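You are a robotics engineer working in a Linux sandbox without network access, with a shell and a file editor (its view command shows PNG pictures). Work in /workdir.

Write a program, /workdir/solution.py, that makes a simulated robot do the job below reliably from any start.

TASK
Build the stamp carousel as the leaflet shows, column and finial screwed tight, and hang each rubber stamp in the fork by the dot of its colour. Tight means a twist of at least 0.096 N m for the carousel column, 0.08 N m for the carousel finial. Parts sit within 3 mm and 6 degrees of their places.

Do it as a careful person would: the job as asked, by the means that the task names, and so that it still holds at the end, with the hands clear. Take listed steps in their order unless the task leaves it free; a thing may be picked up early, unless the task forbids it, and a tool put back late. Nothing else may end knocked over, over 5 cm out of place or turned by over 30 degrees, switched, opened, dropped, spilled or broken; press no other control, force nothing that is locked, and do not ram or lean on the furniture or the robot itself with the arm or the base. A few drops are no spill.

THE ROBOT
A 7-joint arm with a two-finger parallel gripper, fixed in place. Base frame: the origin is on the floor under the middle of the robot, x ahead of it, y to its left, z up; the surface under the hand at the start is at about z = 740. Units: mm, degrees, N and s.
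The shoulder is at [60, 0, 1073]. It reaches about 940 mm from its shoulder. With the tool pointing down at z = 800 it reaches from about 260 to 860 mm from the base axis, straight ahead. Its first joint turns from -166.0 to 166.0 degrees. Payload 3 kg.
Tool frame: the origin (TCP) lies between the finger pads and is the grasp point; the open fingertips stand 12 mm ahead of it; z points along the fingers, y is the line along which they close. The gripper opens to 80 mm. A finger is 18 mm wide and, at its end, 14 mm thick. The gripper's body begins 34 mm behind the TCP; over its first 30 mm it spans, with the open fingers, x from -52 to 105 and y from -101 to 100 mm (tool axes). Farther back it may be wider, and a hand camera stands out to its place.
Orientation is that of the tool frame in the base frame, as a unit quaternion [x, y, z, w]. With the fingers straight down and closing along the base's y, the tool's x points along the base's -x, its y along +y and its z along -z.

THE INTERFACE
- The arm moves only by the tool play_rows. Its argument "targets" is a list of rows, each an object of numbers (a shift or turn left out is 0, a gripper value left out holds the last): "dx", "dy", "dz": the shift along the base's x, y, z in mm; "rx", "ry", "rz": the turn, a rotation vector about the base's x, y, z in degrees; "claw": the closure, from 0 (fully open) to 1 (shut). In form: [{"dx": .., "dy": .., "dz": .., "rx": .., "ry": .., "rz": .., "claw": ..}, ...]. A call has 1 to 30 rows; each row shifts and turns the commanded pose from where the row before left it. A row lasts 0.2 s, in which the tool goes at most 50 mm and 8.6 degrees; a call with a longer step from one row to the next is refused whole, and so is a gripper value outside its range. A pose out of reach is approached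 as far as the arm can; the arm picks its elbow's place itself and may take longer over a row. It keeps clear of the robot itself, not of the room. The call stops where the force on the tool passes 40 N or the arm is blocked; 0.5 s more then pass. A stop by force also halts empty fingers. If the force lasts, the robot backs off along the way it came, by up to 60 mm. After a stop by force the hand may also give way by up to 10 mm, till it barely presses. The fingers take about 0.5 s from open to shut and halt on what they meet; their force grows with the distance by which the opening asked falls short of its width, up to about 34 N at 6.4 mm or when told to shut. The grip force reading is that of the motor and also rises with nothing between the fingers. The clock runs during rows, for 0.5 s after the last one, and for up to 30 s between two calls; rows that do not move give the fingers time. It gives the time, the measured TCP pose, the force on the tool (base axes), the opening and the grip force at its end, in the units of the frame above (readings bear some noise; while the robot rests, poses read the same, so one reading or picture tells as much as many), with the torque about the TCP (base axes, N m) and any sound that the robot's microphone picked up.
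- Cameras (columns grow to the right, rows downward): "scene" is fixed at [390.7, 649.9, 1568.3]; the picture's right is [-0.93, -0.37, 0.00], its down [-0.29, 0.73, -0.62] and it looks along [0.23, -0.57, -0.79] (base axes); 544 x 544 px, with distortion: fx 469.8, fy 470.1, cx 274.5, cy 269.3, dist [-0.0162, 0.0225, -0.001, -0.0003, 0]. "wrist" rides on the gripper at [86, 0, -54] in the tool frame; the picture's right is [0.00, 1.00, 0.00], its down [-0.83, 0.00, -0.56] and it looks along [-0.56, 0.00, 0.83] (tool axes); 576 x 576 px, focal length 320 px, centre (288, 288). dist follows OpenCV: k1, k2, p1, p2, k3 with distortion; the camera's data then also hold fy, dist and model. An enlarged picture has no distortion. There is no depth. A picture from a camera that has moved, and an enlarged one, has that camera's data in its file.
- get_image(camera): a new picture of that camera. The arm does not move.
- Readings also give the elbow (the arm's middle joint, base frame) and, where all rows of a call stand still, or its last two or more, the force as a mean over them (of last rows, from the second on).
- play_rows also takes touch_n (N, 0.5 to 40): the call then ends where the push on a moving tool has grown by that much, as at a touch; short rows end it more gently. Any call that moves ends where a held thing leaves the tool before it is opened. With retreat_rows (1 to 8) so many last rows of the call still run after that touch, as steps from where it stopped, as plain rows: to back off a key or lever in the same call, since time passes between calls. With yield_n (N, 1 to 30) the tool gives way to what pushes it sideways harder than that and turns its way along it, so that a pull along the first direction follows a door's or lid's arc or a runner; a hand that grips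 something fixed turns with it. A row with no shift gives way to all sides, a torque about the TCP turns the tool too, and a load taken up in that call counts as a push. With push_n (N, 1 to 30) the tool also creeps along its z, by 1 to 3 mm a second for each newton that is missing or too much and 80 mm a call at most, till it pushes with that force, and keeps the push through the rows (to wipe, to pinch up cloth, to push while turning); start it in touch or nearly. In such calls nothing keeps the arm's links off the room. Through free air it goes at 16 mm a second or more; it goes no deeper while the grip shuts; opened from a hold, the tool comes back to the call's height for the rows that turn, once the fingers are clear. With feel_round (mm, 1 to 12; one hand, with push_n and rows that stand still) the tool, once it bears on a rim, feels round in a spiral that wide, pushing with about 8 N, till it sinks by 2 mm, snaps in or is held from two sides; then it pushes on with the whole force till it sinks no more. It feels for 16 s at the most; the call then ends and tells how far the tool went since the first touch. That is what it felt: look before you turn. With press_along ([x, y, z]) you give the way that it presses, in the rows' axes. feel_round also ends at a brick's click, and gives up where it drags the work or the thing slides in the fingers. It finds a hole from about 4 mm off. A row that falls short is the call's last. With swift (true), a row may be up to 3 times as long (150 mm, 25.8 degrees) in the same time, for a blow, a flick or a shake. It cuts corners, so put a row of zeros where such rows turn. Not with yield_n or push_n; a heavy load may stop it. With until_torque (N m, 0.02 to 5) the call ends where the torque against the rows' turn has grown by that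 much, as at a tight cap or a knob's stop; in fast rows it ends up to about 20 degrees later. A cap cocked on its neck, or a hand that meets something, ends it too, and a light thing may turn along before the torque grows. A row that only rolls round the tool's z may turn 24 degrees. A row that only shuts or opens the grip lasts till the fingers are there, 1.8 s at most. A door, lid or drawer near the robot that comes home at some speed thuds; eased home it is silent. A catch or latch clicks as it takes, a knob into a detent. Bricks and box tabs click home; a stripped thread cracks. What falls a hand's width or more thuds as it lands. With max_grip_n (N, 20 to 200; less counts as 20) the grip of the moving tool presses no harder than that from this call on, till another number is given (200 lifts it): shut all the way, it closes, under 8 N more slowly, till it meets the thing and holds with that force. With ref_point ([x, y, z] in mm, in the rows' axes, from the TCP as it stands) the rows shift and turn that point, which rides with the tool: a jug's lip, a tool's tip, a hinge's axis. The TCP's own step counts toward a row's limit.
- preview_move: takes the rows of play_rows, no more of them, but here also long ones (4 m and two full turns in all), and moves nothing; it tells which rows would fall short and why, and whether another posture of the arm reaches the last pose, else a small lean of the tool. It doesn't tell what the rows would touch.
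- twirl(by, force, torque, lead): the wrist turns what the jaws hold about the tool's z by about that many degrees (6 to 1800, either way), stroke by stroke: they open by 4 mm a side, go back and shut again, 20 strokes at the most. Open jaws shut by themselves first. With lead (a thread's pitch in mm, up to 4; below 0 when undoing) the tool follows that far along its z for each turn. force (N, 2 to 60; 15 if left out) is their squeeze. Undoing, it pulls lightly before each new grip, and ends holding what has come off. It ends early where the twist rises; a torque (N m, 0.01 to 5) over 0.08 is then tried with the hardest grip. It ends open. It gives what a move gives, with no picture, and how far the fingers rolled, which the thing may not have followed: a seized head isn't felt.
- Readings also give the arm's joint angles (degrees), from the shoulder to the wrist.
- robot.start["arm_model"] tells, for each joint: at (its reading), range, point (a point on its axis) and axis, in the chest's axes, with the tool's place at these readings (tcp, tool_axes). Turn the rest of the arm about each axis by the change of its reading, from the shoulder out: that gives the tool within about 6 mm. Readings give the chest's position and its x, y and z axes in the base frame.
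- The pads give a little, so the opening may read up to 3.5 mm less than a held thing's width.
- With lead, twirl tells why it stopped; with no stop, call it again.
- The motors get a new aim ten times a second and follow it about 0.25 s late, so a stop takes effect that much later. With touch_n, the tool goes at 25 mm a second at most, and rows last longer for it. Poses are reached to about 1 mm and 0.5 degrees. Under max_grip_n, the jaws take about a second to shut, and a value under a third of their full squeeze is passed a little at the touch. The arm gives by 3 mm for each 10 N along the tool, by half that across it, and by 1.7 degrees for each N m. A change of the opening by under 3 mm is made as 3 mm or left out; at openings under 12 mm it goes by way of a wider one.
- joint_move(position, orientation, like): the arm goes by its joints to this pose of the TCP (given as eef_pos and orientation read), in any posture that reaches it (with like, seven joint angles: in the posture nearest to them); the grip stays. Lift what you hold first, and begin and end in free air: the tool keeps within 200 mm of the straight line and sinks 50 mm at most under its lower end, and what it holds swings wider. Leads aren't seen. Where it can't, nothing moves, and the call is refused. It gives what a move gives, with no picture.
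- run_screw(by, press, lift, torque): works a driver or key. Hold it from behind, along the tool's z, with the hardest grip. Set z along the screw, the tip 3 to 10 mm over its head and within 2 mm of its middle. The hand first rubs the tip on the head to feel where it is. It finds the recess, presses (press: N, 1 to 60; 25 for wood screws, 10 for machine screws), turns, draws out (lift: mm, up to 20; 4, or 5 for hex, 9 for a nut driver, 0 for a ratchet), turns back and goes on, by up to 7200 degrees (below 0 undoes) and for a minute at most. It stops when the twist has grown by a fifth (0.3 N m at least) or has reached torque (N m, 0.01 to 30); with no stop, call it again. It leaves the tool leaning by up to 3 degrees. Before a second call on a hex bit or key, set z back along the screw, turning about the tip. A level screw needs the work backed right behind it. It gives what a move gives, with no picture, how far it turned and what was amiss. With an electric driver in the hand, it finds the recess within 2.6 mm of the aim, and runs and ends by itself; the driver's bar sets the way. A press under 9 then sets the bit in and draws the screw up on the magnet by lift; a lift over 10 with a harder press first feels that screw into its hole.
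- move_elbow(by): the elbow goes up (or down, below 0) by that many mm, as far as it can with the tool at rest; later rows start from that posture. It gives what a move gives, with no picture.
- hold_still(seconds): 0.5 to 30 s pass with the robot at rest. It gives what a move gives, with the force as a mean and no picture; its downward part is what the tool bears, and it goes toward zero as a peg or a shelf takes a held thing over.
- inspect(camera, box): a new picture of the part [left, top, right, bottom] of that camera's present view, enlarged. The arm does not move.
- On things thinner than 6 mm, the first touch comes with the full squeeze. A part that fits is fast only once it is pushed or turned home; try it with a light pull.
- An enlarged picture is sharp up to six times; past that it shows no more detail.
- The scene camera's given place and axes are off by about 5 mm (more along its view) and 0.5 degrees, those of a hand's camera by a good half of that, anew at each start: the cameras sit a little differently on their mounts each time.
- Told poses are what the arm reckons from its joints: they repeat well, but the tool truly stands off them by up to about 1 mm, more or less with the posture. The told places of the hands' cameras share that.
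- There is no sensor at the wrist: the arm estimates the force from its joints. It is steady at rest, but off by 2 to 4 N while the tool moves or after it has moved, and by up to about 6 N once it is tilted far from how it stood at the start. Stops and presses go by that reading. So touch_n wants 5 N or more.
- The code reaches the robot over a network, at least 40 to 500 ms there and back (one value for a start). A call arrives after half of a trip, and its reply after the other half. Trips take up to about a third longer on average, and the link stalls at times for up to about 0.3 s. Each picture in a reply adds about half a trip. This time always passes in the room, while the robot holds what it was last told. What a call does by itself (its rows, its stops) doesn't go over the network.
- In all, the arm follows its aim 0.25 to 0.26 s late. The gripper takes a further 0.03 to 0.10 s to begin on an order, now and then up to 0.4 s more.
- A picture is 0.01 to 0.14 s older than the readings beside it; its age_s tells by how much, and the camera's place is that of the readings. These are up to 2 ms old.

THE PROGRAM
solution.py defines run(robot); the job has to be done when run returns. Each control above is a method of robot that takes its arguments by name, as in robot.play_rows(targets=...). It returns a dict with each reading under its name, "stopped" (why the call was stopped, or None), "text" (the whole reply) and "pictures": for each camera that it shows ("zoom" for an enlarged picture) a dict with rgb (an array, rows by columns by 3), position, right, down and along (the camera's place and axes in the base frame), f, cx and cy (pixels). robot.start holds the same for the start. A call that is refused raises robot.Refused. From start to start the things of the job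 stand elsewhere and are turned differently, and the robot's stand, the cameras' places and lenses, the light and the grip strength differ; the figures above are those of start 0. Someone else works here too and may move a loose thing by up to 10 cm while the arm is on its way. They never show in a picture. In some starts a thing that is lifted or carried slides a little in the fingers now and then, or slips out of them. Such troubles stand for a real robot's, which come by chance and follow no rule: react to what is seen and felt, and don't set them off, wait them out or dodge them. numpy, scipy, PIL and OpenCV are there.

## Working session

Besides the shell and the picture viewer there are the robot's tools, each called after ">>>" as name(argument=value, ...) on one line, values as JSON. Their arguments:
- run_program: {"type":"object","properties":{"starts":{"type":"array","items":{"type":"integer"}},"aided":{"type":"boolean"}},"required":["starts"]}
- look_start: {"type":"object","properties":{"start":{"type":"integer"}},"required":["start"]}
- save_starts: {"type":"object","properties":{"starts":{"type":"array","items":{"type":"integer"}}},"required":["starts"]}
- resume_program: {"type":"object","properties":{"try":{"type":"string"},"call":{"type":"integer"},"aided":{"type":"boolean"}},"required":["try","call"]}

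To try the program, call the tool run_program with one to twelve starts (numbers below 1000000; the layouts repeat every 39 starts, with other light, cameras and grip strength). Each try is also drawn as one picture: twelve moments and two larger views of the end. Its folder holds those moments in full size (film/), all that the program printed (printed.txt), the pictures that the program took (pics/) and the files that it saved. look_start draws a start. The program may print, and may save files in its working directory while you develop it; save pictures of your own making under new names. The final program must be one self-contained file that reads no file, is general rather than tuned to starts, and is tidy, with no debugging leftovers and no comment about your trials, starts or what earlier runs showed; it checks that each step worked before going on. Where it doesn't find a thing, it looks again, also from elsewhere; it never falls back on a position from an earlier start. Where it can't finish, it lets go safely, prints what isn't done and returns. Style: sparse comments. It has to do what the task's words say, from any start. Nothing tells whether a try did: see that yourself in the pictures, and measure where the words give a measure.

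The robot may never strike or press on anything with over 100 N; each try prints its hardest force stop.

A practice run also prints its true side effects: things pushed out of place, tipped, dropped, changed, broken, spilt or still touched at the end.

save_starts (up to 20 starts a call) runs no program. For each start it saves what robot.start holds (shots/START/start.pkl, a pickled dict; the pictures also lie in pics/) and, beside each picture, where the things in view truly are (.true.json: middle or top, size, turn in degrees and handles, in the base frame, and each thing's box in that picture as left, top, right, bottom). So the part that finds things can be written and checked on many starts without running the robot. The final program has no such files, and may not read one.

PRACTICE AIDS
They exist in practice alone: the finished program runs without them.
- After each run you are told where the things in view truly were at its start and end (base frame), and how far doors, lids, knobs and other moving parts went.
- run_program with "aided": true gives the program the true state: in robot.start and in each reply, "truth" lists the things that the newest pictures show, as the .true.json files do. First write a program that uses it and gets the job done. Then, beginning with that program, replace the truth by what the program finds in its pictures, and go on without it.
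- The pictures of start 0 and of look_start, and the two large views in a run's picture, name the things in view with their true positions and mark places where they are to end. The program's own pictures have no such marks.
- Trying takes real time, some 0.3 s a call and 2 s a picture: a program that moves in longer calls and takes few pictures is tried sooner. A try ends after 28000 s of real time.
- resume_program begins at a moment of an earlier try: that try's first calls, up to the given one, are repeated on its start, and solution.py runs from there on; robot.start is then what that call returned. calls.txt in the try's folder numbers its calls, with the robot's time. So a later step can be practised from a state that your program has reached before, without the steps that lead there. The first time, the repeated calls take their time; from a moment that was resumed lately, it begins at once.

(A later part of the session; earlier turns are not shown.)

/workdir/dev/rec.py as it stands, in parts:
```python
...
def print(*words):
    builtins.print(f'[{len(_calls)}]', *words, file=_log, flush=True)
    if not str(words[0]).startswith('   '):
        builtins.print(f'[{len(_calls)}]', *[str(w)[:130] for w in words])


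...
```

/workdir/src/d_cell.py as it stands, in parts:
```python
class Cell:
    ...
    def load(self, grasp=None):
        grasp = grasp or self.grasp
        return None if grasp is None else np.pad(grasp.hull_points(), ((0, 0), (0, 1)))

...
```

```bash
cd /workdir; cat src/f_job.py; cat dev/rec.py dev/mk.sh dev/ed.py dev/load.py
```

```text
class Job(Handler):
    """The steps of the leaflet."""
    FIRST_STAMPS = ("black", "white", "red", "orange", "yellow")

    def __init__(self, robot):
        super().__init__(robot)
        self.home = self.hand.aim
        self.undone = {part.name for part in (self.column, self.wheel, self.collar, self.finial, *self.stamps)}

    @property
    def front(self):
        return bearing(self.arm.base - self.foot.p)

    @property
    def hung(self):
        return [stamp for stamp in self.stamps if stamp.fitted]

    # The stand

    def seat(self, part):
        """Where a part's underside belongs, and the top of the pin that it goes over."""
        height = {"column": 0, "wheel": FLANGE_TOP, "collar": FLANGE_TOP + HUB_TOP, "finial": SPINDLE_TOP}[part.kind]
        pin = STUD_TOP if part.kind == "column" else BOSS_TOP + COLUMN_LENGTH
        return self.foot.p + (BOSS_TOP + height) * Z, self.foot.p + pin * Z

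    def centre_stand(self, seen):
        """Brings all of the assembly into line with a part of it that was seen."""
        if seen.kind == "wheel":
            self.wheel.p, self.wheel.R = seen.p, seen.R
        for part in self.assembly:
            if part.kind == "stamp":
                part.p, part.R = self.fork(part)
            else:
                part.p = flat(seen.p) + part.p[2] * Z

    def stand_views(self, points):
        """Close-ups of the stand from all round."""
        top = max(max(part.hull_points()[:, 2].max() for part in self.assembly), self.table + 82)
        views = []
        for side in (-75, 45, 165):
            R = tool(self.front + 180 + side)
            if self.reach_any((flat(self.foot.p) + (top + up) * Z, R) for up in (50, 90)):
                views.append(self.hand.close_up(points))
        if len(views) < 2:
            raise Trouble("the stand cannot be looked at")
        return views

    def look_at(self, part, span=6, tip=0.2):
        """The pose of a part of the stand, or None if it is not within `span` of its place."""
        points = {"wheel": ring(DOT_RADIUS + 10, 10), "column": ring(18, 50) + [COLUMN_LENGTH * Z]}.get(part.kind)
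        views, trial = self.stand_views(part.world(points) if points else part.hull_points()), part.at(part.p)
        above = [other for other in self.assembly if other.middle[2] > part.middle[2] or other.kind == "stamp"]
        yaws = range(-15, 19, 3) if part is self.wheel else (0,)
        seek(trial, views, span, span / 6, [turn(Z, yaw) for yaw in yaws], others=above)
        adjust([(trial, views)], [3, 3, 4, tip, tip, 8], [4, 3, 2, 1.5, 1, 0.7, 0.6, 0.6], others=above)
        edge, _ = agreement(trial, views, above)
        print("   look", part.name, round(edge, 2), trial.p, trial.p - part.p, trial.R[:, 2])  #D
        if edge < 0.45:
            return None
        if part is self.wheel:
            self.dots.align(trial, views, above)
        return trial

    def seek_foot(self):
        old = self.foot.p
        self.search([self.foot], old)
        if self.foot.p is None:
            self.foot.p = old
            raise Trouble("the foot is not to be seen")
        self.centre_stand(self.foot)

    def find_stand(self):
        """Measures where the axis of the stand is."""
        part = self.wheel if self.wheel.fitted else self.column if self.column.fitted else self.foot
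        for span in (8, 24):
            if self.foot.p is None or (span > 8 and part is not self.wheel):
                self.seek_foot()
            seen = self.look_at(part, span, 1 if part is self.wheel else 0.1)
            if seen:
                return self.centre_stand(seen)
        raise Trouble("the stand is not to be seen")

    def measure_fitted(self, part):
        """Looks at a part on the stand. One that is no longer there counts as lost."""
        seen = self.look_at(part, 5, 3) or self.look_at(part, 10, 6)
        if not seen:
            part.p, part.fitted = None, False
            raise Trouble(f"the {part.name} did not stay on the stand")
        return seen

    def mounting(self, part, grasp, first=False):
        """The best attitude in which to bring a part on to the stand with this grasp, or None."""
        obstacles, load, best = self.others(part, *self.assembly), self.load(grasp), (-np.inf, None)
        for yaw in range(0, 360, 12):
            p, R = self.carrying(self.seat(part)[0], turn(Z, yaw), grasp)
            merit = None if R[2, 2] > -0.5 else self.workable(p, R, 75 * Z, 40, obstacles, load, self.assembly)
            if merit is not None:
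                merit -= abs(wrap(bearing(R[:, 1]) + 90 - self.front)) / 40
                if part.kind == "wheel":
                    merit -= abs(wrap(yaw + self.dots.angles[self.FIRST_STAMPS[0]] - self.front)) / 15
                best = max(best, (merit, yaw), key=lambda item: item[0])
                if first:
                    break
        return None if best[1] is None else turn(Z, best[1])

    def suits_mounting(self, grip, part, quick=False):
        if quick:
            return part.upright or (grip.spin == 0 and grip.lean < -30)
        return self.mounting(part, grip.grasp(part, self.table), first=True) is not None

    def mount(self, part, least_depth):
        """Fetches a part and leaves it resting on its pin, at least `least_depth` below the pin's top."""
        self.find_stand()
        self.fetch(part, self.suits_mounting)
        R = self.mounting(part, self.grasp)
        if R is None:
            raise Trouble(f"the {part.name} cannot be brought on as it is held")
        self.travel(*self.carrying(self.seat(part)[1] + 25 * Z, R))
        self.measure_grasp()
        if self.wheel.fitted:
            self.measure_wheel(part, 8)
        elif part is self.column:
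            edge, _ = settle(self.foot.at(self.foot.p), [self.hand.picture()], 3, others=[part])
            print("   foot", round(edge, 2))  #D
            if edge < 0.3:
                self.seek_foot()
                raise Trouble("the foot has been moved")
        seat, pin = self.seat(part)
        try:
            self.lower(part, R, least_depth)
        except Trouble:
            self.hand.shift((pin[2] - seat[2] + 30) * Z, 30)
            if not self.held:  # it may have fallen into place
                part.p, part.R, part.fitted = seat, R, True
            raise
        self.let_go()
        part.p, part.R, part.fitted = flat(pin) + max(part.p[2], seat[2]) * Z, R, True

    def lower(self, part, R, least_depth):
        hand, (seat, pin) = self.hand, self.seat(part)
        self.check(hand.line(*self.carrying(pin + 4 * Z, R), 30))
        self.measure_grasp()
        self.check(hand.line(*self.carrying(pin + 3 * Z, R), 10))
        hand.line(*self.carrying(seat - 6 * Z, R), 8, touch_n=7)
        for options in ({}, {"feel_round": 4}, None):
            self.measure_grasp()
            print("   mount", part.name, part.p - pin, hand.force, (hand.stopped or "")[:60])  #D
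            if part.p[2] < seat[2] - 4:
                break
            if pin[2] - part.p[2] >= least_depth and norm(flat(part.p - pin)) < 3:
                return
            if options is not None:
                hand.call("play_rows", targets=[{}] * 10, push_n=9, press_along=[0, 0, -1], **options)
        raise Trouble(f"the {part.name} does not go on its pin")

    def screw_down(self, part, pitch):
        hand = self.hand
        seen = self.measure_fitted(part)
        self.centre_stand(seen)
        height, diameter = GRIPS[part.kind]
        spot, R = seen.world((height + 5) * Z), tool(self.front + 180 + 120)
        hand.jaws(diameter + 18)
        self.travel(spot + 45 * Z, R)
        if hand.line(spot, R, 25, touch_n=12):
            hand.jaws(0)
        tight = False
        if diameter - 4 < hand.width < diameter + 2:
            hand.line(flat(self.foot.p) + spot[2] * Z, R, 10)
            for _ in range(6):
                hand.call("twirl", by=1500, force=15, torque=0.06, lead=pitch)
                print("   twirl", hand.p, hand.q[6], hand.stopped, hand.reply.get("fingers rolled"))  #D
                tight = hand.stopped and self.tighten(pitch)
                if tight:
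                    break
        hand.jaws(diameter + 18)
        self.check(hand.shift(60 * Z, 60))
        if tight:
            part.p = self.seat(part)[0]
        seen = self.measure_fitted(part)
        if not tight or seen.p[2] - part.p[2] > 1.5:
            raise Trouble(f"the {part.name} is not screwed home")

    def tighten(self, pitch):
        """Turns on while pressing, so that the foot holds; then tries whether the thread bears the twist."""
        hand = self.hand
        back = min(hand.q[6] + 120, 160)
        self.check(hand.line(hand.aim[0], turn(Z, back) @ hand.aim[1]))
        hand.jaws(0)
        hand.call("play_rows", targets=[{}] * 4, push_n=10)
        hand.call("play_rows", targets=[{"rz": -2}] * 20, push_n=10, until_torque=0.3)
        print("   press", hand.p, hand.q[6], (hand.stopped or "")[:60])  #D
        hand.jaws(hand.width + 10)
        hand.call("twirl", by=90, force=15, torque=0.12, lead=pitch)
        print("   proof", hand.p, hand.q[6], hand.stopped, hand.reply.get("fingers rolled"))  #D
        return "twist" in (hand.stopped or "") and abs(hand.reply["fingers rolled"]) < 40

    def fit_screwed(self, part, least_depth, pitch):
        if not part.fitted:
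            self.mount(part, least_depth)
        self.screw_down(part, pitch)

    def fit_slipped_on(self, part):
        if not part.fitted:
            if part is self.wheel:
                self.clear_round_stand()
            seat, pin = self.seat(part)
            self.mount(part, pin[2] - seat[2] - 2.5)
        seen = self.measure_fitted(part)
        self.centre_stand(seen)
        high = seen.p[2] - self.seat(part)[0][2]
        if high > 2.5:
            self.hand.jaws(15)
            self.travel(2 * seen.middle - seen.p + 60 * Z, tool(self.front + 180))
            self.hand.shift(-(50 + high) * Z, 20, touch_n=10)
            self.hand.shift(70 * Z, 60)
            raise Trouble(f"the {part.name} had not slid all the way down")

    def clear_round_stand(self):
        """Moves away whatever could not be picked up from under the wheel."""
        coming = [self.wheel.at(self.seat(self.wheel)[0] - drop * Z, np.eye(3)) for drop in (-25, -12, 0, 20, 42)]
        for part in (*self.stamps, self.collar, self.finial):
            for _ in range(3):
                if part.p is None or norm(flat(part.p - self.foot.p)) > 260:
                    break
                if self.best_grip(part, plain_grip, self.others(part, self.wheel) + coming, first=True):
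                    break
                self.sight(part)
                self.relay(part)

    # The stamps

    def fork(self, stamp, radius=SEAT_RADIUS, lift=0.0):
        """The pose of a stamp in line with its fork, label outward."""
        wheel, angle = self.wheel, self.dots.angles[stamp.colour]
        return wheel.world(radius * heading(angle) + (PLATE - KNOB_BASE + lift) * Z), wheel.R @ turn(Z, angle - 90)

    def off_front(self, stamp):
        return wrap(bearing(self.fork(stamp)[1][:, 1]) - self.front)

    def measure_wheel(self, part, span=3):
        """Finds the mounted wheel in a picture that also shows the given part."""
        wheel = self.wheel
        if self.held:
            self.check()
            self.track()
        view = self.hand.close_up(np.vstack([wheel.world(ring(DOT_RADIUS + 6, PLATE)), part.hull_points()]), 5)
        if self.held and part.kind == "stamp":
            self.measure_grasp(view)
        above = [other for other in (self.collar, self.finial, *self.stamps) if other.fitted or other is self.held]
        for wide in (span > 3, True):
            trial = wheel.at(wheel.p)
            if wide:
                seek(trial, [view], 8, 2, [turn(Z, yaw) for yaw in range(-18, 19, 2)], others=above)
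            adjust([(trial, [view])], [2, 2, 1, 1, 1, 8], [3, 2, 1.5, 1, 0.7, 0.6, 0.6], others=above)
            edge, _ = agreement(trial, [view], above)
            print("   wheel", round(edge, 2), trial.p - wheel.p, rotvec(trial.R @ wheel.R.T), trial.R[:, 2])  #D
            if edge > 0.55:
                self.dots.align(trial, [view], above)
                self.centre_stand(trial)
                return view
        raise Trouble("the wheel is not where it was")

    def suits_hanging(self, grip, stamp, quick=False):
        spin = abs(grip.spin) if stamp.label_known else min(abs(grip.spin), 180 - abs(grip.spin))
        return stamp.upright and spin <= 30 and -15 < grip.lean <= 0

    def hang_pose(self, stamp, radius, lift):
        return self.carrying(*self.fork(stamp, radius, lift))

    def bring_in(self, stamp, following):
        """Fetches a stamp and slides it into its fork, then turns the wheel by it for the one that follows."""
        hand = self.hand
        self.fetch(stamp, self.suits_hanging)
        self.travel(*self.hang_pose(stamp, 145, LIFT))
        for radius in (145, 120):
            self.measure_wheel(stamp, 8 if radius > 130 else 3)
            if abs(self.off_front(stamp)) > 115:
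                raise Trouble(f"the {stamp.colour} fork is turned away")
            if norm(self.hang_pose(stamp, radius, LIFT)[0] - hand.p) > 25:
                self.travel(*self.hang_pose(stamp, 145, LIFT))
            self.check(hand.line(*self.hang_pose(stamp, 120 if radius > 130 else 114, LIFT), 30))
        here = self.off_front(stamp)
        self.seat_stamp(stamp, np.clip(here + wrap(18 - self.off_front(following)), -70, 70) - here if following else 0)

    def seat_stamp(self, stamp, angle):
        """Moves the held stamp to the end of its fork and leaves it there, having turned the wheel by `angle`."""
        hand = self.hand
        try:
            self.check(hand.line(*self.hang_pose(stamp, 88, LIFT), 20, touch_n=8))
            if abs(angle) > 3:
                self.check(hand.orbit(self.wheel.p, angle))
                self.centre_stand(self.wheel.at(self.wheel.p, turn(Z, angle) @ self.wheel.R))
            self.measure_wheel(stamp)
            self.check(hand.line(*self.hang_pose(stamp, SEAT_RADIUS, 5), 15))
            self.check(hand.line(*self.hang_pose(stamp, SEAT_RADIUS, 0.2), 10))
        except Trouble:
            if self.held:
                hand.shift(55 * unit(flat(hand.p - self.wheel.p)), 25, touch_n=15)
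            else:  # it may have fallen into its fork
                (stamp.p, stamp.R), stamp.fitted = self.fork(stamp), True
                hand.shift(50 * Z, 60)
            raise
        self.let_go(50)
        stamp.fitted = True
        stamp.p, stamp.R = self.fork(stamp)

    def seat_again(self, stamp, angle=0.0):
        """Takes hold of a stamp that hangs, turns the wheel by it and seats it anew."""
        grip = Grip(0, 0)
        self.hand.jaws(34)
        p, R = grip.pose(stamp, self.table)
        self.travel(p + 50 * Z, R)
        seen = self.find_hung(stamp)
        stamp.p, stamp.R = seen.p, turn(Z, bearing(seen.R[:, 0]))
        self.close_on(stamp, grip, 50 * Z)
        stamp.fitted = False
        self.check(self.hand.shift(LIFT * Z, 15))
        self.measure_grasp()
        self.seat_stamp(stamp, angle)

    def find_hung(self, stamp):
        """The pose of a stamp in its fork, seen from above it. One that is not there counts as lost."""
        view = self.measure_wheel(stamp, 8)
        for span in (0, 18):
            trial = stamp.at(stamp.p)
            if span:
                seek(trial, [view], span, 1.5, [turn(Z, yaw) for yaw in range(-40, 41, 8)])
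            adjust([(trial, [view])], [3, 3, 1, 3, 3, 6], [3, 2, 1.5, 1, 0.7, 0.6], frame=stamp.R)
            edge, colour = agreement(trial, [view])
            print("   hung", stamp.name, round(edge, 2), round(colour, 2), (trial.world(KNOB_BASE * Z) - stamp.world(KNOB_BASE * Z)) @ stamp.R, rotvec(stamp.R.T @ trial.R))  #D
            if edge > (0.4 if span else 0.55) and colour > 0.1:
                return trial
        stamp.p, stamp.fitted, stamp.label_known = None, False, False
        raise Trouble(f"the {stamp.name} is not in its fork")

    def bring_round(self, stamp):
        """Turns the wheel, by stamps that hang in it, till this stamp's fork is on the near side."""
        for _ in range(3):
            off = self.off_front(stamp)
            turns = [(end - self.off_front(other), other) for other in self.hung for end in range(-70, 71, 10)
                     if abs(self.off_front(other)) < 110]
            if abs(off) > 95 and turns:
                angle, handle = min(turns, key=lambda item: abs(wrap(off + item[0])) + abs(item[0]) / 10)
                self.seat_again(handle, angle)

    def hang(self, stamp, following=None):
        self.bring_round(stamp)
        if stamp.fitted:
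            self.seat_again(stamp)
        else:
            self.bring_in(stamp, following)
        seen = self.find_hung(stamp)
        off = (seen.world(KNOB_BASE * Z) - stamp.world(KNOB_BASE * Z)) @ stamp.R
        if off[1] > 2 or norm(rotvec(stamp.R.T @ seen.R)) > 4.5:
            raise Trouble(f"the {stamp.name} is not well seated")

    def hang_all(self, first, later):
        waiting = list(first)
        while waiting:
            stamp = min(waiting, key=lambda other: abs(self.off_front(other) - 10))
            waiting.remove(stamp)
            following = min(waiting or later, default=None,
                            key=lambda other: abs(wrap(self.off_front(other) - self.off_front(stamp) - 5)))
            self.attempt(stamp, self.hang, following)

    def review(self):
        """Looks over the whole wheel and marks the stamps that are not in their places as undone."""
        views = self.stand_views(self.wheel.world(ring(RIM_RADIUS, 20)))
        above, seen = [self.collar, self.finial, *self.hung], self.wheel.at(self.wheel.p)
        seek(seen, views, 6, 2, [turn(Z, yaw) for yaw in range(-18, 19, 2)], others=above)
        adjust([(seen, views)], [2, 2, 1, 1, 1, 8], [3, 2, 1.5, 1, 0.7, 0.6, 0.6], others=above)
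        self.dots.align(seen, views, above)
        self.centre_stand(seen)
        for stamp in self.stamps:
            knob = Part("knob", stamp.colour).at(*self.fork(stamp))
            edge, colour = settle(knob, views, 3, others=[other for other in above if other is not stamp])
            off = (knob.p - self.fork(stamp)[0]) @ knob.R
            print("   review", stamp.name, round(edge, 2), round(colour, 2), off)  #D
            if not stamp.fitted or edge < 0.4 or colour < 0.1 or off[1] > 3:
                self.undone.add(stamp.name)

    # The whole job

    def persist(self, step, *arguments):
        """Tries a step a few times. Returns whether it worked."""
        for _ in range(5):
            try:
                if self.held:
                    self.put_down()
                step(*arguments)
                return True
            except Exception as trouble:
                print("Trying again:", trouble)
                if not isinstance(trouble, Trouble): import traceback; print(traceback.format_exc())  #D
        return False

    def attempt(self, part, step, *arguments):
        print(f"   == {part.name} at", self.hand.reply["time_s"])  #D
        if self.persist(step, part, *arguments):
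            self.undone.discard(part.name)
        return part.name not in self.undone

    def build(self):
        if not (self.persist(self.first_look)
                and self.attempt(self.column, self.fit_screwed, 5, 1.25)
                and self.attempt(self.wheel, self.fit_slipped_on)
                and self.attempt(self.collar, self.fit_slipped_on)
                and self.attempt(self.finial, self.fit_screwed, 2, 1.0)):
            return
        first = [stamp for stamp in self.stamps if stamp.colour in self.FIRST_STAMPS]
        later = [stamp for stamp in self.stamps if stamp not in first]
        self.hang_all(first, later)
        self.hang_all(later, [])
        for _ in range(2):
            self.persist(self.review)
            again = [stamp for stamp in first + later if stamp.name in self.undone]
            if not again:
                return
            self.hang_all(again, [])

    def withdraw(self):
        try:
            if self.held:
                self.release()
            self.travel(*self.home)
        except Trouble:
            if not self.held:
                self.hand.shift(80 * Z)


def run(robot):
    job = Job(robot)
    job.build()
    job.withdraw()
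    print("Not done: " + ", ".join(sorted(job.undone)) if job.undone else "The carousel is built and all stamps hang.")


import builtins
_log = open('log.txt', 'w')
_calls = []


def print(*words):
    builtins.print(f'[{len(_calls)}]', *words, file=_log, flush=True)
    if not str(words[0]).startswith('   '):
        builtins.print(f'[{len(_calls)}]', *[str(w)[:130] for w in words])


class Recorder:
    def __init__(self, robot):
        self.robot, self.start, self.Refused = robot, robot.start, robot.Refused
        self.truth = {t['name']: t for t in robot.start.get('truth', [])}
        self.out = open('calls.pkl', 'wb')
        self.put(('start', {}, robot.start))

    def put(self, item):
        import pickle
        name, kw, r = item
        if isinstance(r, dict):
            r = dict(r)
            if name != 'start':
                r['pictures'] = {c: {k: v for k, v in p.items() if k != 'rgb'} for c, p in r['pictures'].items()}
                _calls.append(name)
        else:
            _calls.append(name)
        pickle.dump((name, kw, r), self.out); self.out.flush()

    def __getattr__(self, name):
        def call(**kw):
            if 'inject' in globals():
                inject(self, name, kw)
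            try:
                r = getattr(self.robot, name)(**kw)
            except self.robot.Refused as e:
                self.put((name, kw, str(e))); print('   refused', name, e); raise
            self.put((name, kw, r))
            for t in r.get('truth', []): self.truth[t['name']] = t
            for k in r:
                if 'sound' in k or 'hear' in k: print('SOUND', k, r[k])
            return r
        return call


def verdict(T):
    c = np.array(T['carousel finial']['centre'])
    print('V', ' '.join(f"{k.split()[1][:3]} {T[k]['centre'][2]:.0f}/{np.hypot(*(np.array(T[k]['centre']) - c)[:2]):.0f}" for k in
                        ('carousel column', 'carousel wheel', 'brass collar', 'carousel finial') if k in T))
    rows = []
    for colour in PAINTS:
        t = T[colour + ' rubber stamp']; d = np.array(t['centre']) - c
        rows.append((np.hypot(*d[:2]), t['centre'][2], wrap(t['yaw'] - 90 - bearing(d)), t['tilt'], (bearing(d) - T['carousel wheel']['yaw']) % 360 / 36))
    rows = np.array(rows)
    print('V r %.1f..%.1f z %d..%d yaw %.0f..%.0f tilt %d' % (*rows[:, 0][[rows[:, 0].argmin(), rows[:, 0].argmax()]], rows[:, 1].min(), rows[:, 1].max(), rows[:, 2].min(), rows[:, 2].max(), rows[:, 3].max()),
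          'forks', ' '.join('%.1f' % v for v in rows[:, 4]))
    print('   radii', rows[:, 0], rows[:, 2])


np.set_printoptions(precision=2, suppress=True, linewidth=200)
_run = globals().get('run')


def run(robot):
    import time
    rec, t0 = Recorder(robot), time.process_time()
    try:
        (globals().get('experiment') or _run)(rec)
        if rec.truth:
            rec.get_image(camera='scene')
            verdict(rec.truth)
    finally:
        rec.out.close()
        print('cpu', round(time.process_time() - t0), 'calls', len(_calls))


def revive(robot, name):
    import pickle
    S = pickle.load(open(f'/workdir/dev/state_{name}.pkl', 'rb'))
    robot.start = S['start']
    job = Job(robot)
    job.hand.note(robot.hold_still(seconds=0.5))
    for part in job.parts:
        vars(part).update(S['parts'][part.name])
    job.dots = Dots.__new__(Dots); vars(job.dots).update(S['dots']); vars(job.camera).update(S['camera'])
    job.table, job.top, job.undone, job.home = S['table'], S['top'], S['undone'], S['home']
    if S['held']:
        job.held = next(p for p in job.parts if p.name == S['held']); job.grasp = job.held.at(*S['grasp'])
    return job
#!/bin/bash
# mk.sh [exp file]: dev build with recorder;  mk.sh final: clean build
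cd /workdir
if [ "$1" = final ]; then cat src/*.py | grep -v '#D$' > solution.py; else cat src/*.py ${1:+dev/$1} dev/rec.py > solution.py; fi
python3 -m py_compile solution.py && rm -rf __pycache__
def sub(f,a,b,n=1):
    s=open(f).read(); assert s.count(a)>=1,(f,a); assert n==0 or s.count(a)==n,(f,a,s.count(a)); open(f,'w').write(s.replace(a,b))
A,B,V,D,H,J=('/workdir/src/'+n+'.py' for n in ('a_base','b_arm','c_vision','d_cell','e_handle','f_job'))
def between(f,a,b,new):
    s=open(f).read(); i=s.index(a); j=s.index(b,i) if b else len(s); open(f,'w').write(s[:i]+new+s[j:])
import pickle,glob,json,re,numpy as np,cv2
for f in ('a_base','b_arm','c_vision'): exec(open(f'/workdir/src/{f}.py').read())
np.set_printoptions(precision=2,suppress=True,linewidth=200)
def calls(run):
    out=[]
    with open(f'/workdir/runs/{run}/calls.pkl','rb') as f:
        while True:
            try: out.append(pickle.load(f))
            except EOFError: return out
def shots(run):
    """index of call -> png file, and the calls"""
    C=calls(run); files=sorted(glob.glob(f'/workdir/runs/{run}/pics/*.png'),key=lambda f:int(f.split('/')[-1].split('_')[0]))[2:]
    idx=[i for i,(n,kw,r) in enumerate(C) if n in('inspect','get_image') and not isinstance(r,str)]
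    assert len(idx)==len(files),(len(idx),len(files))
    return dict(zip(idx,files)),C
def view(run,i,cam,F=None,C=None):
    if F is None: F,C=shots(run)
    p=dict(list(C[i][2]['pictures'].values())[0]); p['rgb']=cv2.imread(F[i])[...,::-1]
    w=[r['width'] for n,kw,r in C[:i] if not isinstance(r,str) and 'width' in r][-1]
    return View(p,cam,w)
def show(run,a,b):
    F,C=shots(run)
    for i in range(a,min(b,len(C))):
        n,kw,r=C[i]
        if isinstance(r,str): print(i,n,'REFUSED',r,kw)
        elif i in F: print(i,n,F[i].split('/')[-1])
        else: print(i,n,r['time_s'],r['eef_pos'],'F',r['wrist_force'],'w',r['width'],'q',np.round(r['joint angles']).astype(int),(r['stopped'] or '')[:70],{k:v for k,v in kw.items() if k not in('targets','position','orientation','like')})
def at(run,t):
    return next(i for i,(n,kw,r) in enumerate(calls(run)) if not isinstance(r,str) and r.get('time_s',0)>=t)
def sheet(files,out='/tmp/m.png',cols=4,size=320,gain=True):
    ims=[cv2.resize(cv2.imread(f) if isinstance(f,str) else f,(size,size),interpolation=cv2.INTER_AREA) for f in files]
    if gain: ims=[np.clip(im*(110/im.mean()),0,255).astype(np.uint8) for im in ims]
    while len(ims)%cols: ims.append(ims[0]*0)
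    cv2.imwrite(out,np.vstack([np.hstack(ims[i:i+cols]) for i in range(0,len(ims),cols)]))
def overlay(v,parts,others=(),size=640):
    im=np.clip(v.rgb*(110/v.rgb.mean()),0,255).astype(np.uint8)[...,::-1].copy(); k=size/im.shape[0]
    im=cv2.resize(im,(size,size))
    for part in parts:
        s,n,_=outline(v,part,others)
        for u in v.project(s): cv2.circle(im,tuple(((u+.5)*k-.5).round().astype(int).tolist()),1,(0,255,0),-1)
    return im
```

```bash
cd /workdir; cat dev/exp.py dev/t_loc.py dev/replay.py dev/slips.py; ls runs | tail -12; python3 - <<'E'
import json,glob,numpy as np
rs=[]
for s in range(39):
    f=glob.glob(f'shots/{s}/pics/*scene*.true.json')
    if not f: continue
    T=json.load(open(f[0])); T=T if isinstance(T,list) else T.get('things',T)
    for t in T:
        if 'foot' in t['name']: rs.append(np.hypot(t['centre'][0]-60,t['centre'][1]))
print(np.sort(np.round(rs)))
E
```

```text
def experiment(robot):
    job = revive(robot, '016_start28_734')
    hand = job.hand
    job.find_stand()
    orange = job.stamps[3]
    away = unit(flat(job.foot.p - orange.middle))
    spot, R = job.finial.world(12 * Z), tool(job.front + 180)
    hand.jaws(42); job.travel(spot + 45 * Z, R); hand.line(spot, R, 25, touch_n=12); hand.jaws(0); hand.rest(1)
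    print('held', hand.width, hand.force)
    for _ in range(4):
        hand.shift(3 * Z, 10); hand.rest(1); print('up', hand.p - spot, hand.force, hand.reply['wrist_torque'])
    robot.get_image(camera='scene'); print({k[9:]: (t['centre'], t['tilt']) for k, t in robot.truth.items() if 'foot' in k})
    hand.shift(90 * away, 20); hand.rest(1); print('moved', hand.p - spot, hand.force, hand.stopped)
    hand.line(spot + 90 * away, R, 8); hand.rest(1); print('down', hand.p - spot, hand.force)
    hand.jaws(42); hand.shift(60 * Z)
    job.centre_stand(job.wheel.at(job.wheel.p + 90 * away))
    job.review()
    job.withdraw()
# detection on the survey pictures of recorded runs: t_loc.py run[:from:to] ...
import sys,time
exec(open('/workdir/dev/load.py').read())
for arg in sys.argv[1:]:
    run,*ab=arg.split(':'); a,b=map(int,ab) if ab else (1,int(re.findall(r'\[(\d+)\]    locate',open(f'/workdir/runs/{run}/log.txt').read())[0]))
    F,C=shots(run); cam=Camera(); t0=time.process_time()
    ks=[k for k in F if a<=k<=b and C[k][0]=='get_image']; views=[view(run,k,cam,F,C) for k in ks]
    cam.balance([view(run,k,cam,F,C) for k in list(F)[:7]])
    T={t['name']:t for k in ks for t in C[k][2].get('truth',[])}
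    ch=Chart(views,740,(-300,-850),(1100,1100)); top=ch.top(); found=[]; o=''
    w=ch.find(Part('wheel'),[],top,True)
    if w: adjust([(w,views)],[9,9,0,0,0,9],[8,6,4,3,2,2,1,1],camera=cam)
    ch=Chart(views,740,top.min(0)-30,top.max(0)+30)
    for part in [Part(k) for k in ('leaflet','wheel','foot','column')]+[Part('stamp',c) for c in PAINTS]+[Part('finial'),Part('collar')]:
        g=ch.find(part,found,top)
        t=[t for n,t in T.items() if part.kind in n and (part.colour or '') in n]
        if g is None: o+=f' {part.name} MISSING{"!" if t else ""};'; continue
        found.append(g); e=norm((g.middle-t[0]['centre'])[:2]) if t else -1
        ag=agreement(g,views,found[:-1])
        if e>4 or ag[0]<0.6 or ag[1]<0.4 or part.kind=='wheel': o+=f" {part.name[:6]} {e:.0f} {np.array(ag)}"+(f" {(bearing(g.R[:,0])-t[0]['yaw'])%36:.0f}" if part.kind=='wheel' and t else '')+';'
    print(arg,o,round(time.process_time()-t0,1))
exec(open('/workdir/dev/load.py').read())
class Diverged(BaseException): pass
class Replay:
    class Refused(Exception): pass
    def __init__(self,run,stop=10**9):
        self.F,self.C=shots(run); self.start=self.C[0][2]; self.i=0; self.stop=stop
    def __getattr__(self,name):
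        def call(**kw):
            self.i+=1
            if self.i>=min(len(self.C),self.stop): raise Diverged('end')
            n,k,r=self.C[self.i]
            if (n in('inspect','get_image'))!=(name in('inspect','get_image')) or (n not in('inspect','get_image') and n!=name): raise Diverged(f'{self.i} {n} {name}')
            if isinstance(r,str): raise self.Refused(r)
            if self.i in self.F:
                p=dict(list(r['pictures'].values())[0]); p['rgb']=cv2.imread(self.F[self.i])[...,::-1]
                r=dict(r,pictures={'zoom':p,'wrist':p})
            return r
        return call
def old(run):
    g={}; exec(open(f'/workdir/runs/{run}/solution.py').read(),g); return g
import sys
exec(open('/workdir/dev/load.py').read())
for d in sorted(glob.glob('/workdir/runs/'+sys.argv[1]+'_start*')):
    run=d.split('/')[-1]
    try: C=calls(run); log=open(d+'/log.txt').read()
    except Exception: continue
    slides={int(m[0]):m[1:] for m in re.findall(r'\[(\d+)\]    grasp (\w+).*? (?:4|16) (0\.[789]\d?) (\[.*?\]) (\[.*?\])',log)}
    last={}; held=None; picks=0; out=[]; lens=[]
    for i,(n,kw,r) in enumerate(C):
        if isinstance(r,str) or 'eef_pos' not in r and n not in('inspect','get_image'): continue
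        r={**last,**r}; last=r; p=np.array(r['eef_pos'])
        cl=[t['claw'] for t in kw.get('targets',[]) if 'claw' in t]
        if cl and cl[-1]==1 and r['width']>5: held=[r['time_s'],0,p,p]; continue
        if held:
            held[1]+=norm(p-held[2]); held[2]=p
            if i in slides:
                s,a=(np.array(x.strip('[]').split(),float) for x in slides[i][2:])
                if norm(s)>2.5 or norm(a)>4: out.append(f'   slide {i} {slides[i][0]} t{r["time_s"]-held[0]:.0f} d{held[1]:.0f} {s} {a}')
            if r['width']<3: out.append(f'   SLIP {i} {n} t{r["time_s"]-held[0]:.0f} d{held[1]:.0f} up{p[2]-held[3][2]:.0f} at {p}')
            if cl or r['width']<3:
                if held[1]>40: picks+=1; lens.append(held[1])
                held=None
    print(run,'picks',picks,'mean path %.0f'%np.mean(lens or [0])); [print(o) for o in out]
015_start38
015_start4
015_start5
016_start2
016_start27
016_start28
016_start3
016_start37
016_start38
016_start4
016_start5
017_start28
[550. 559. 559. 559. 570. 585. 585. 585. 585. 585. 585. 604. 608. 608.
 618. 618. 626. 632. 632. 632. 632. 658. 667. 669. 680. 686. 686. 710.]
```

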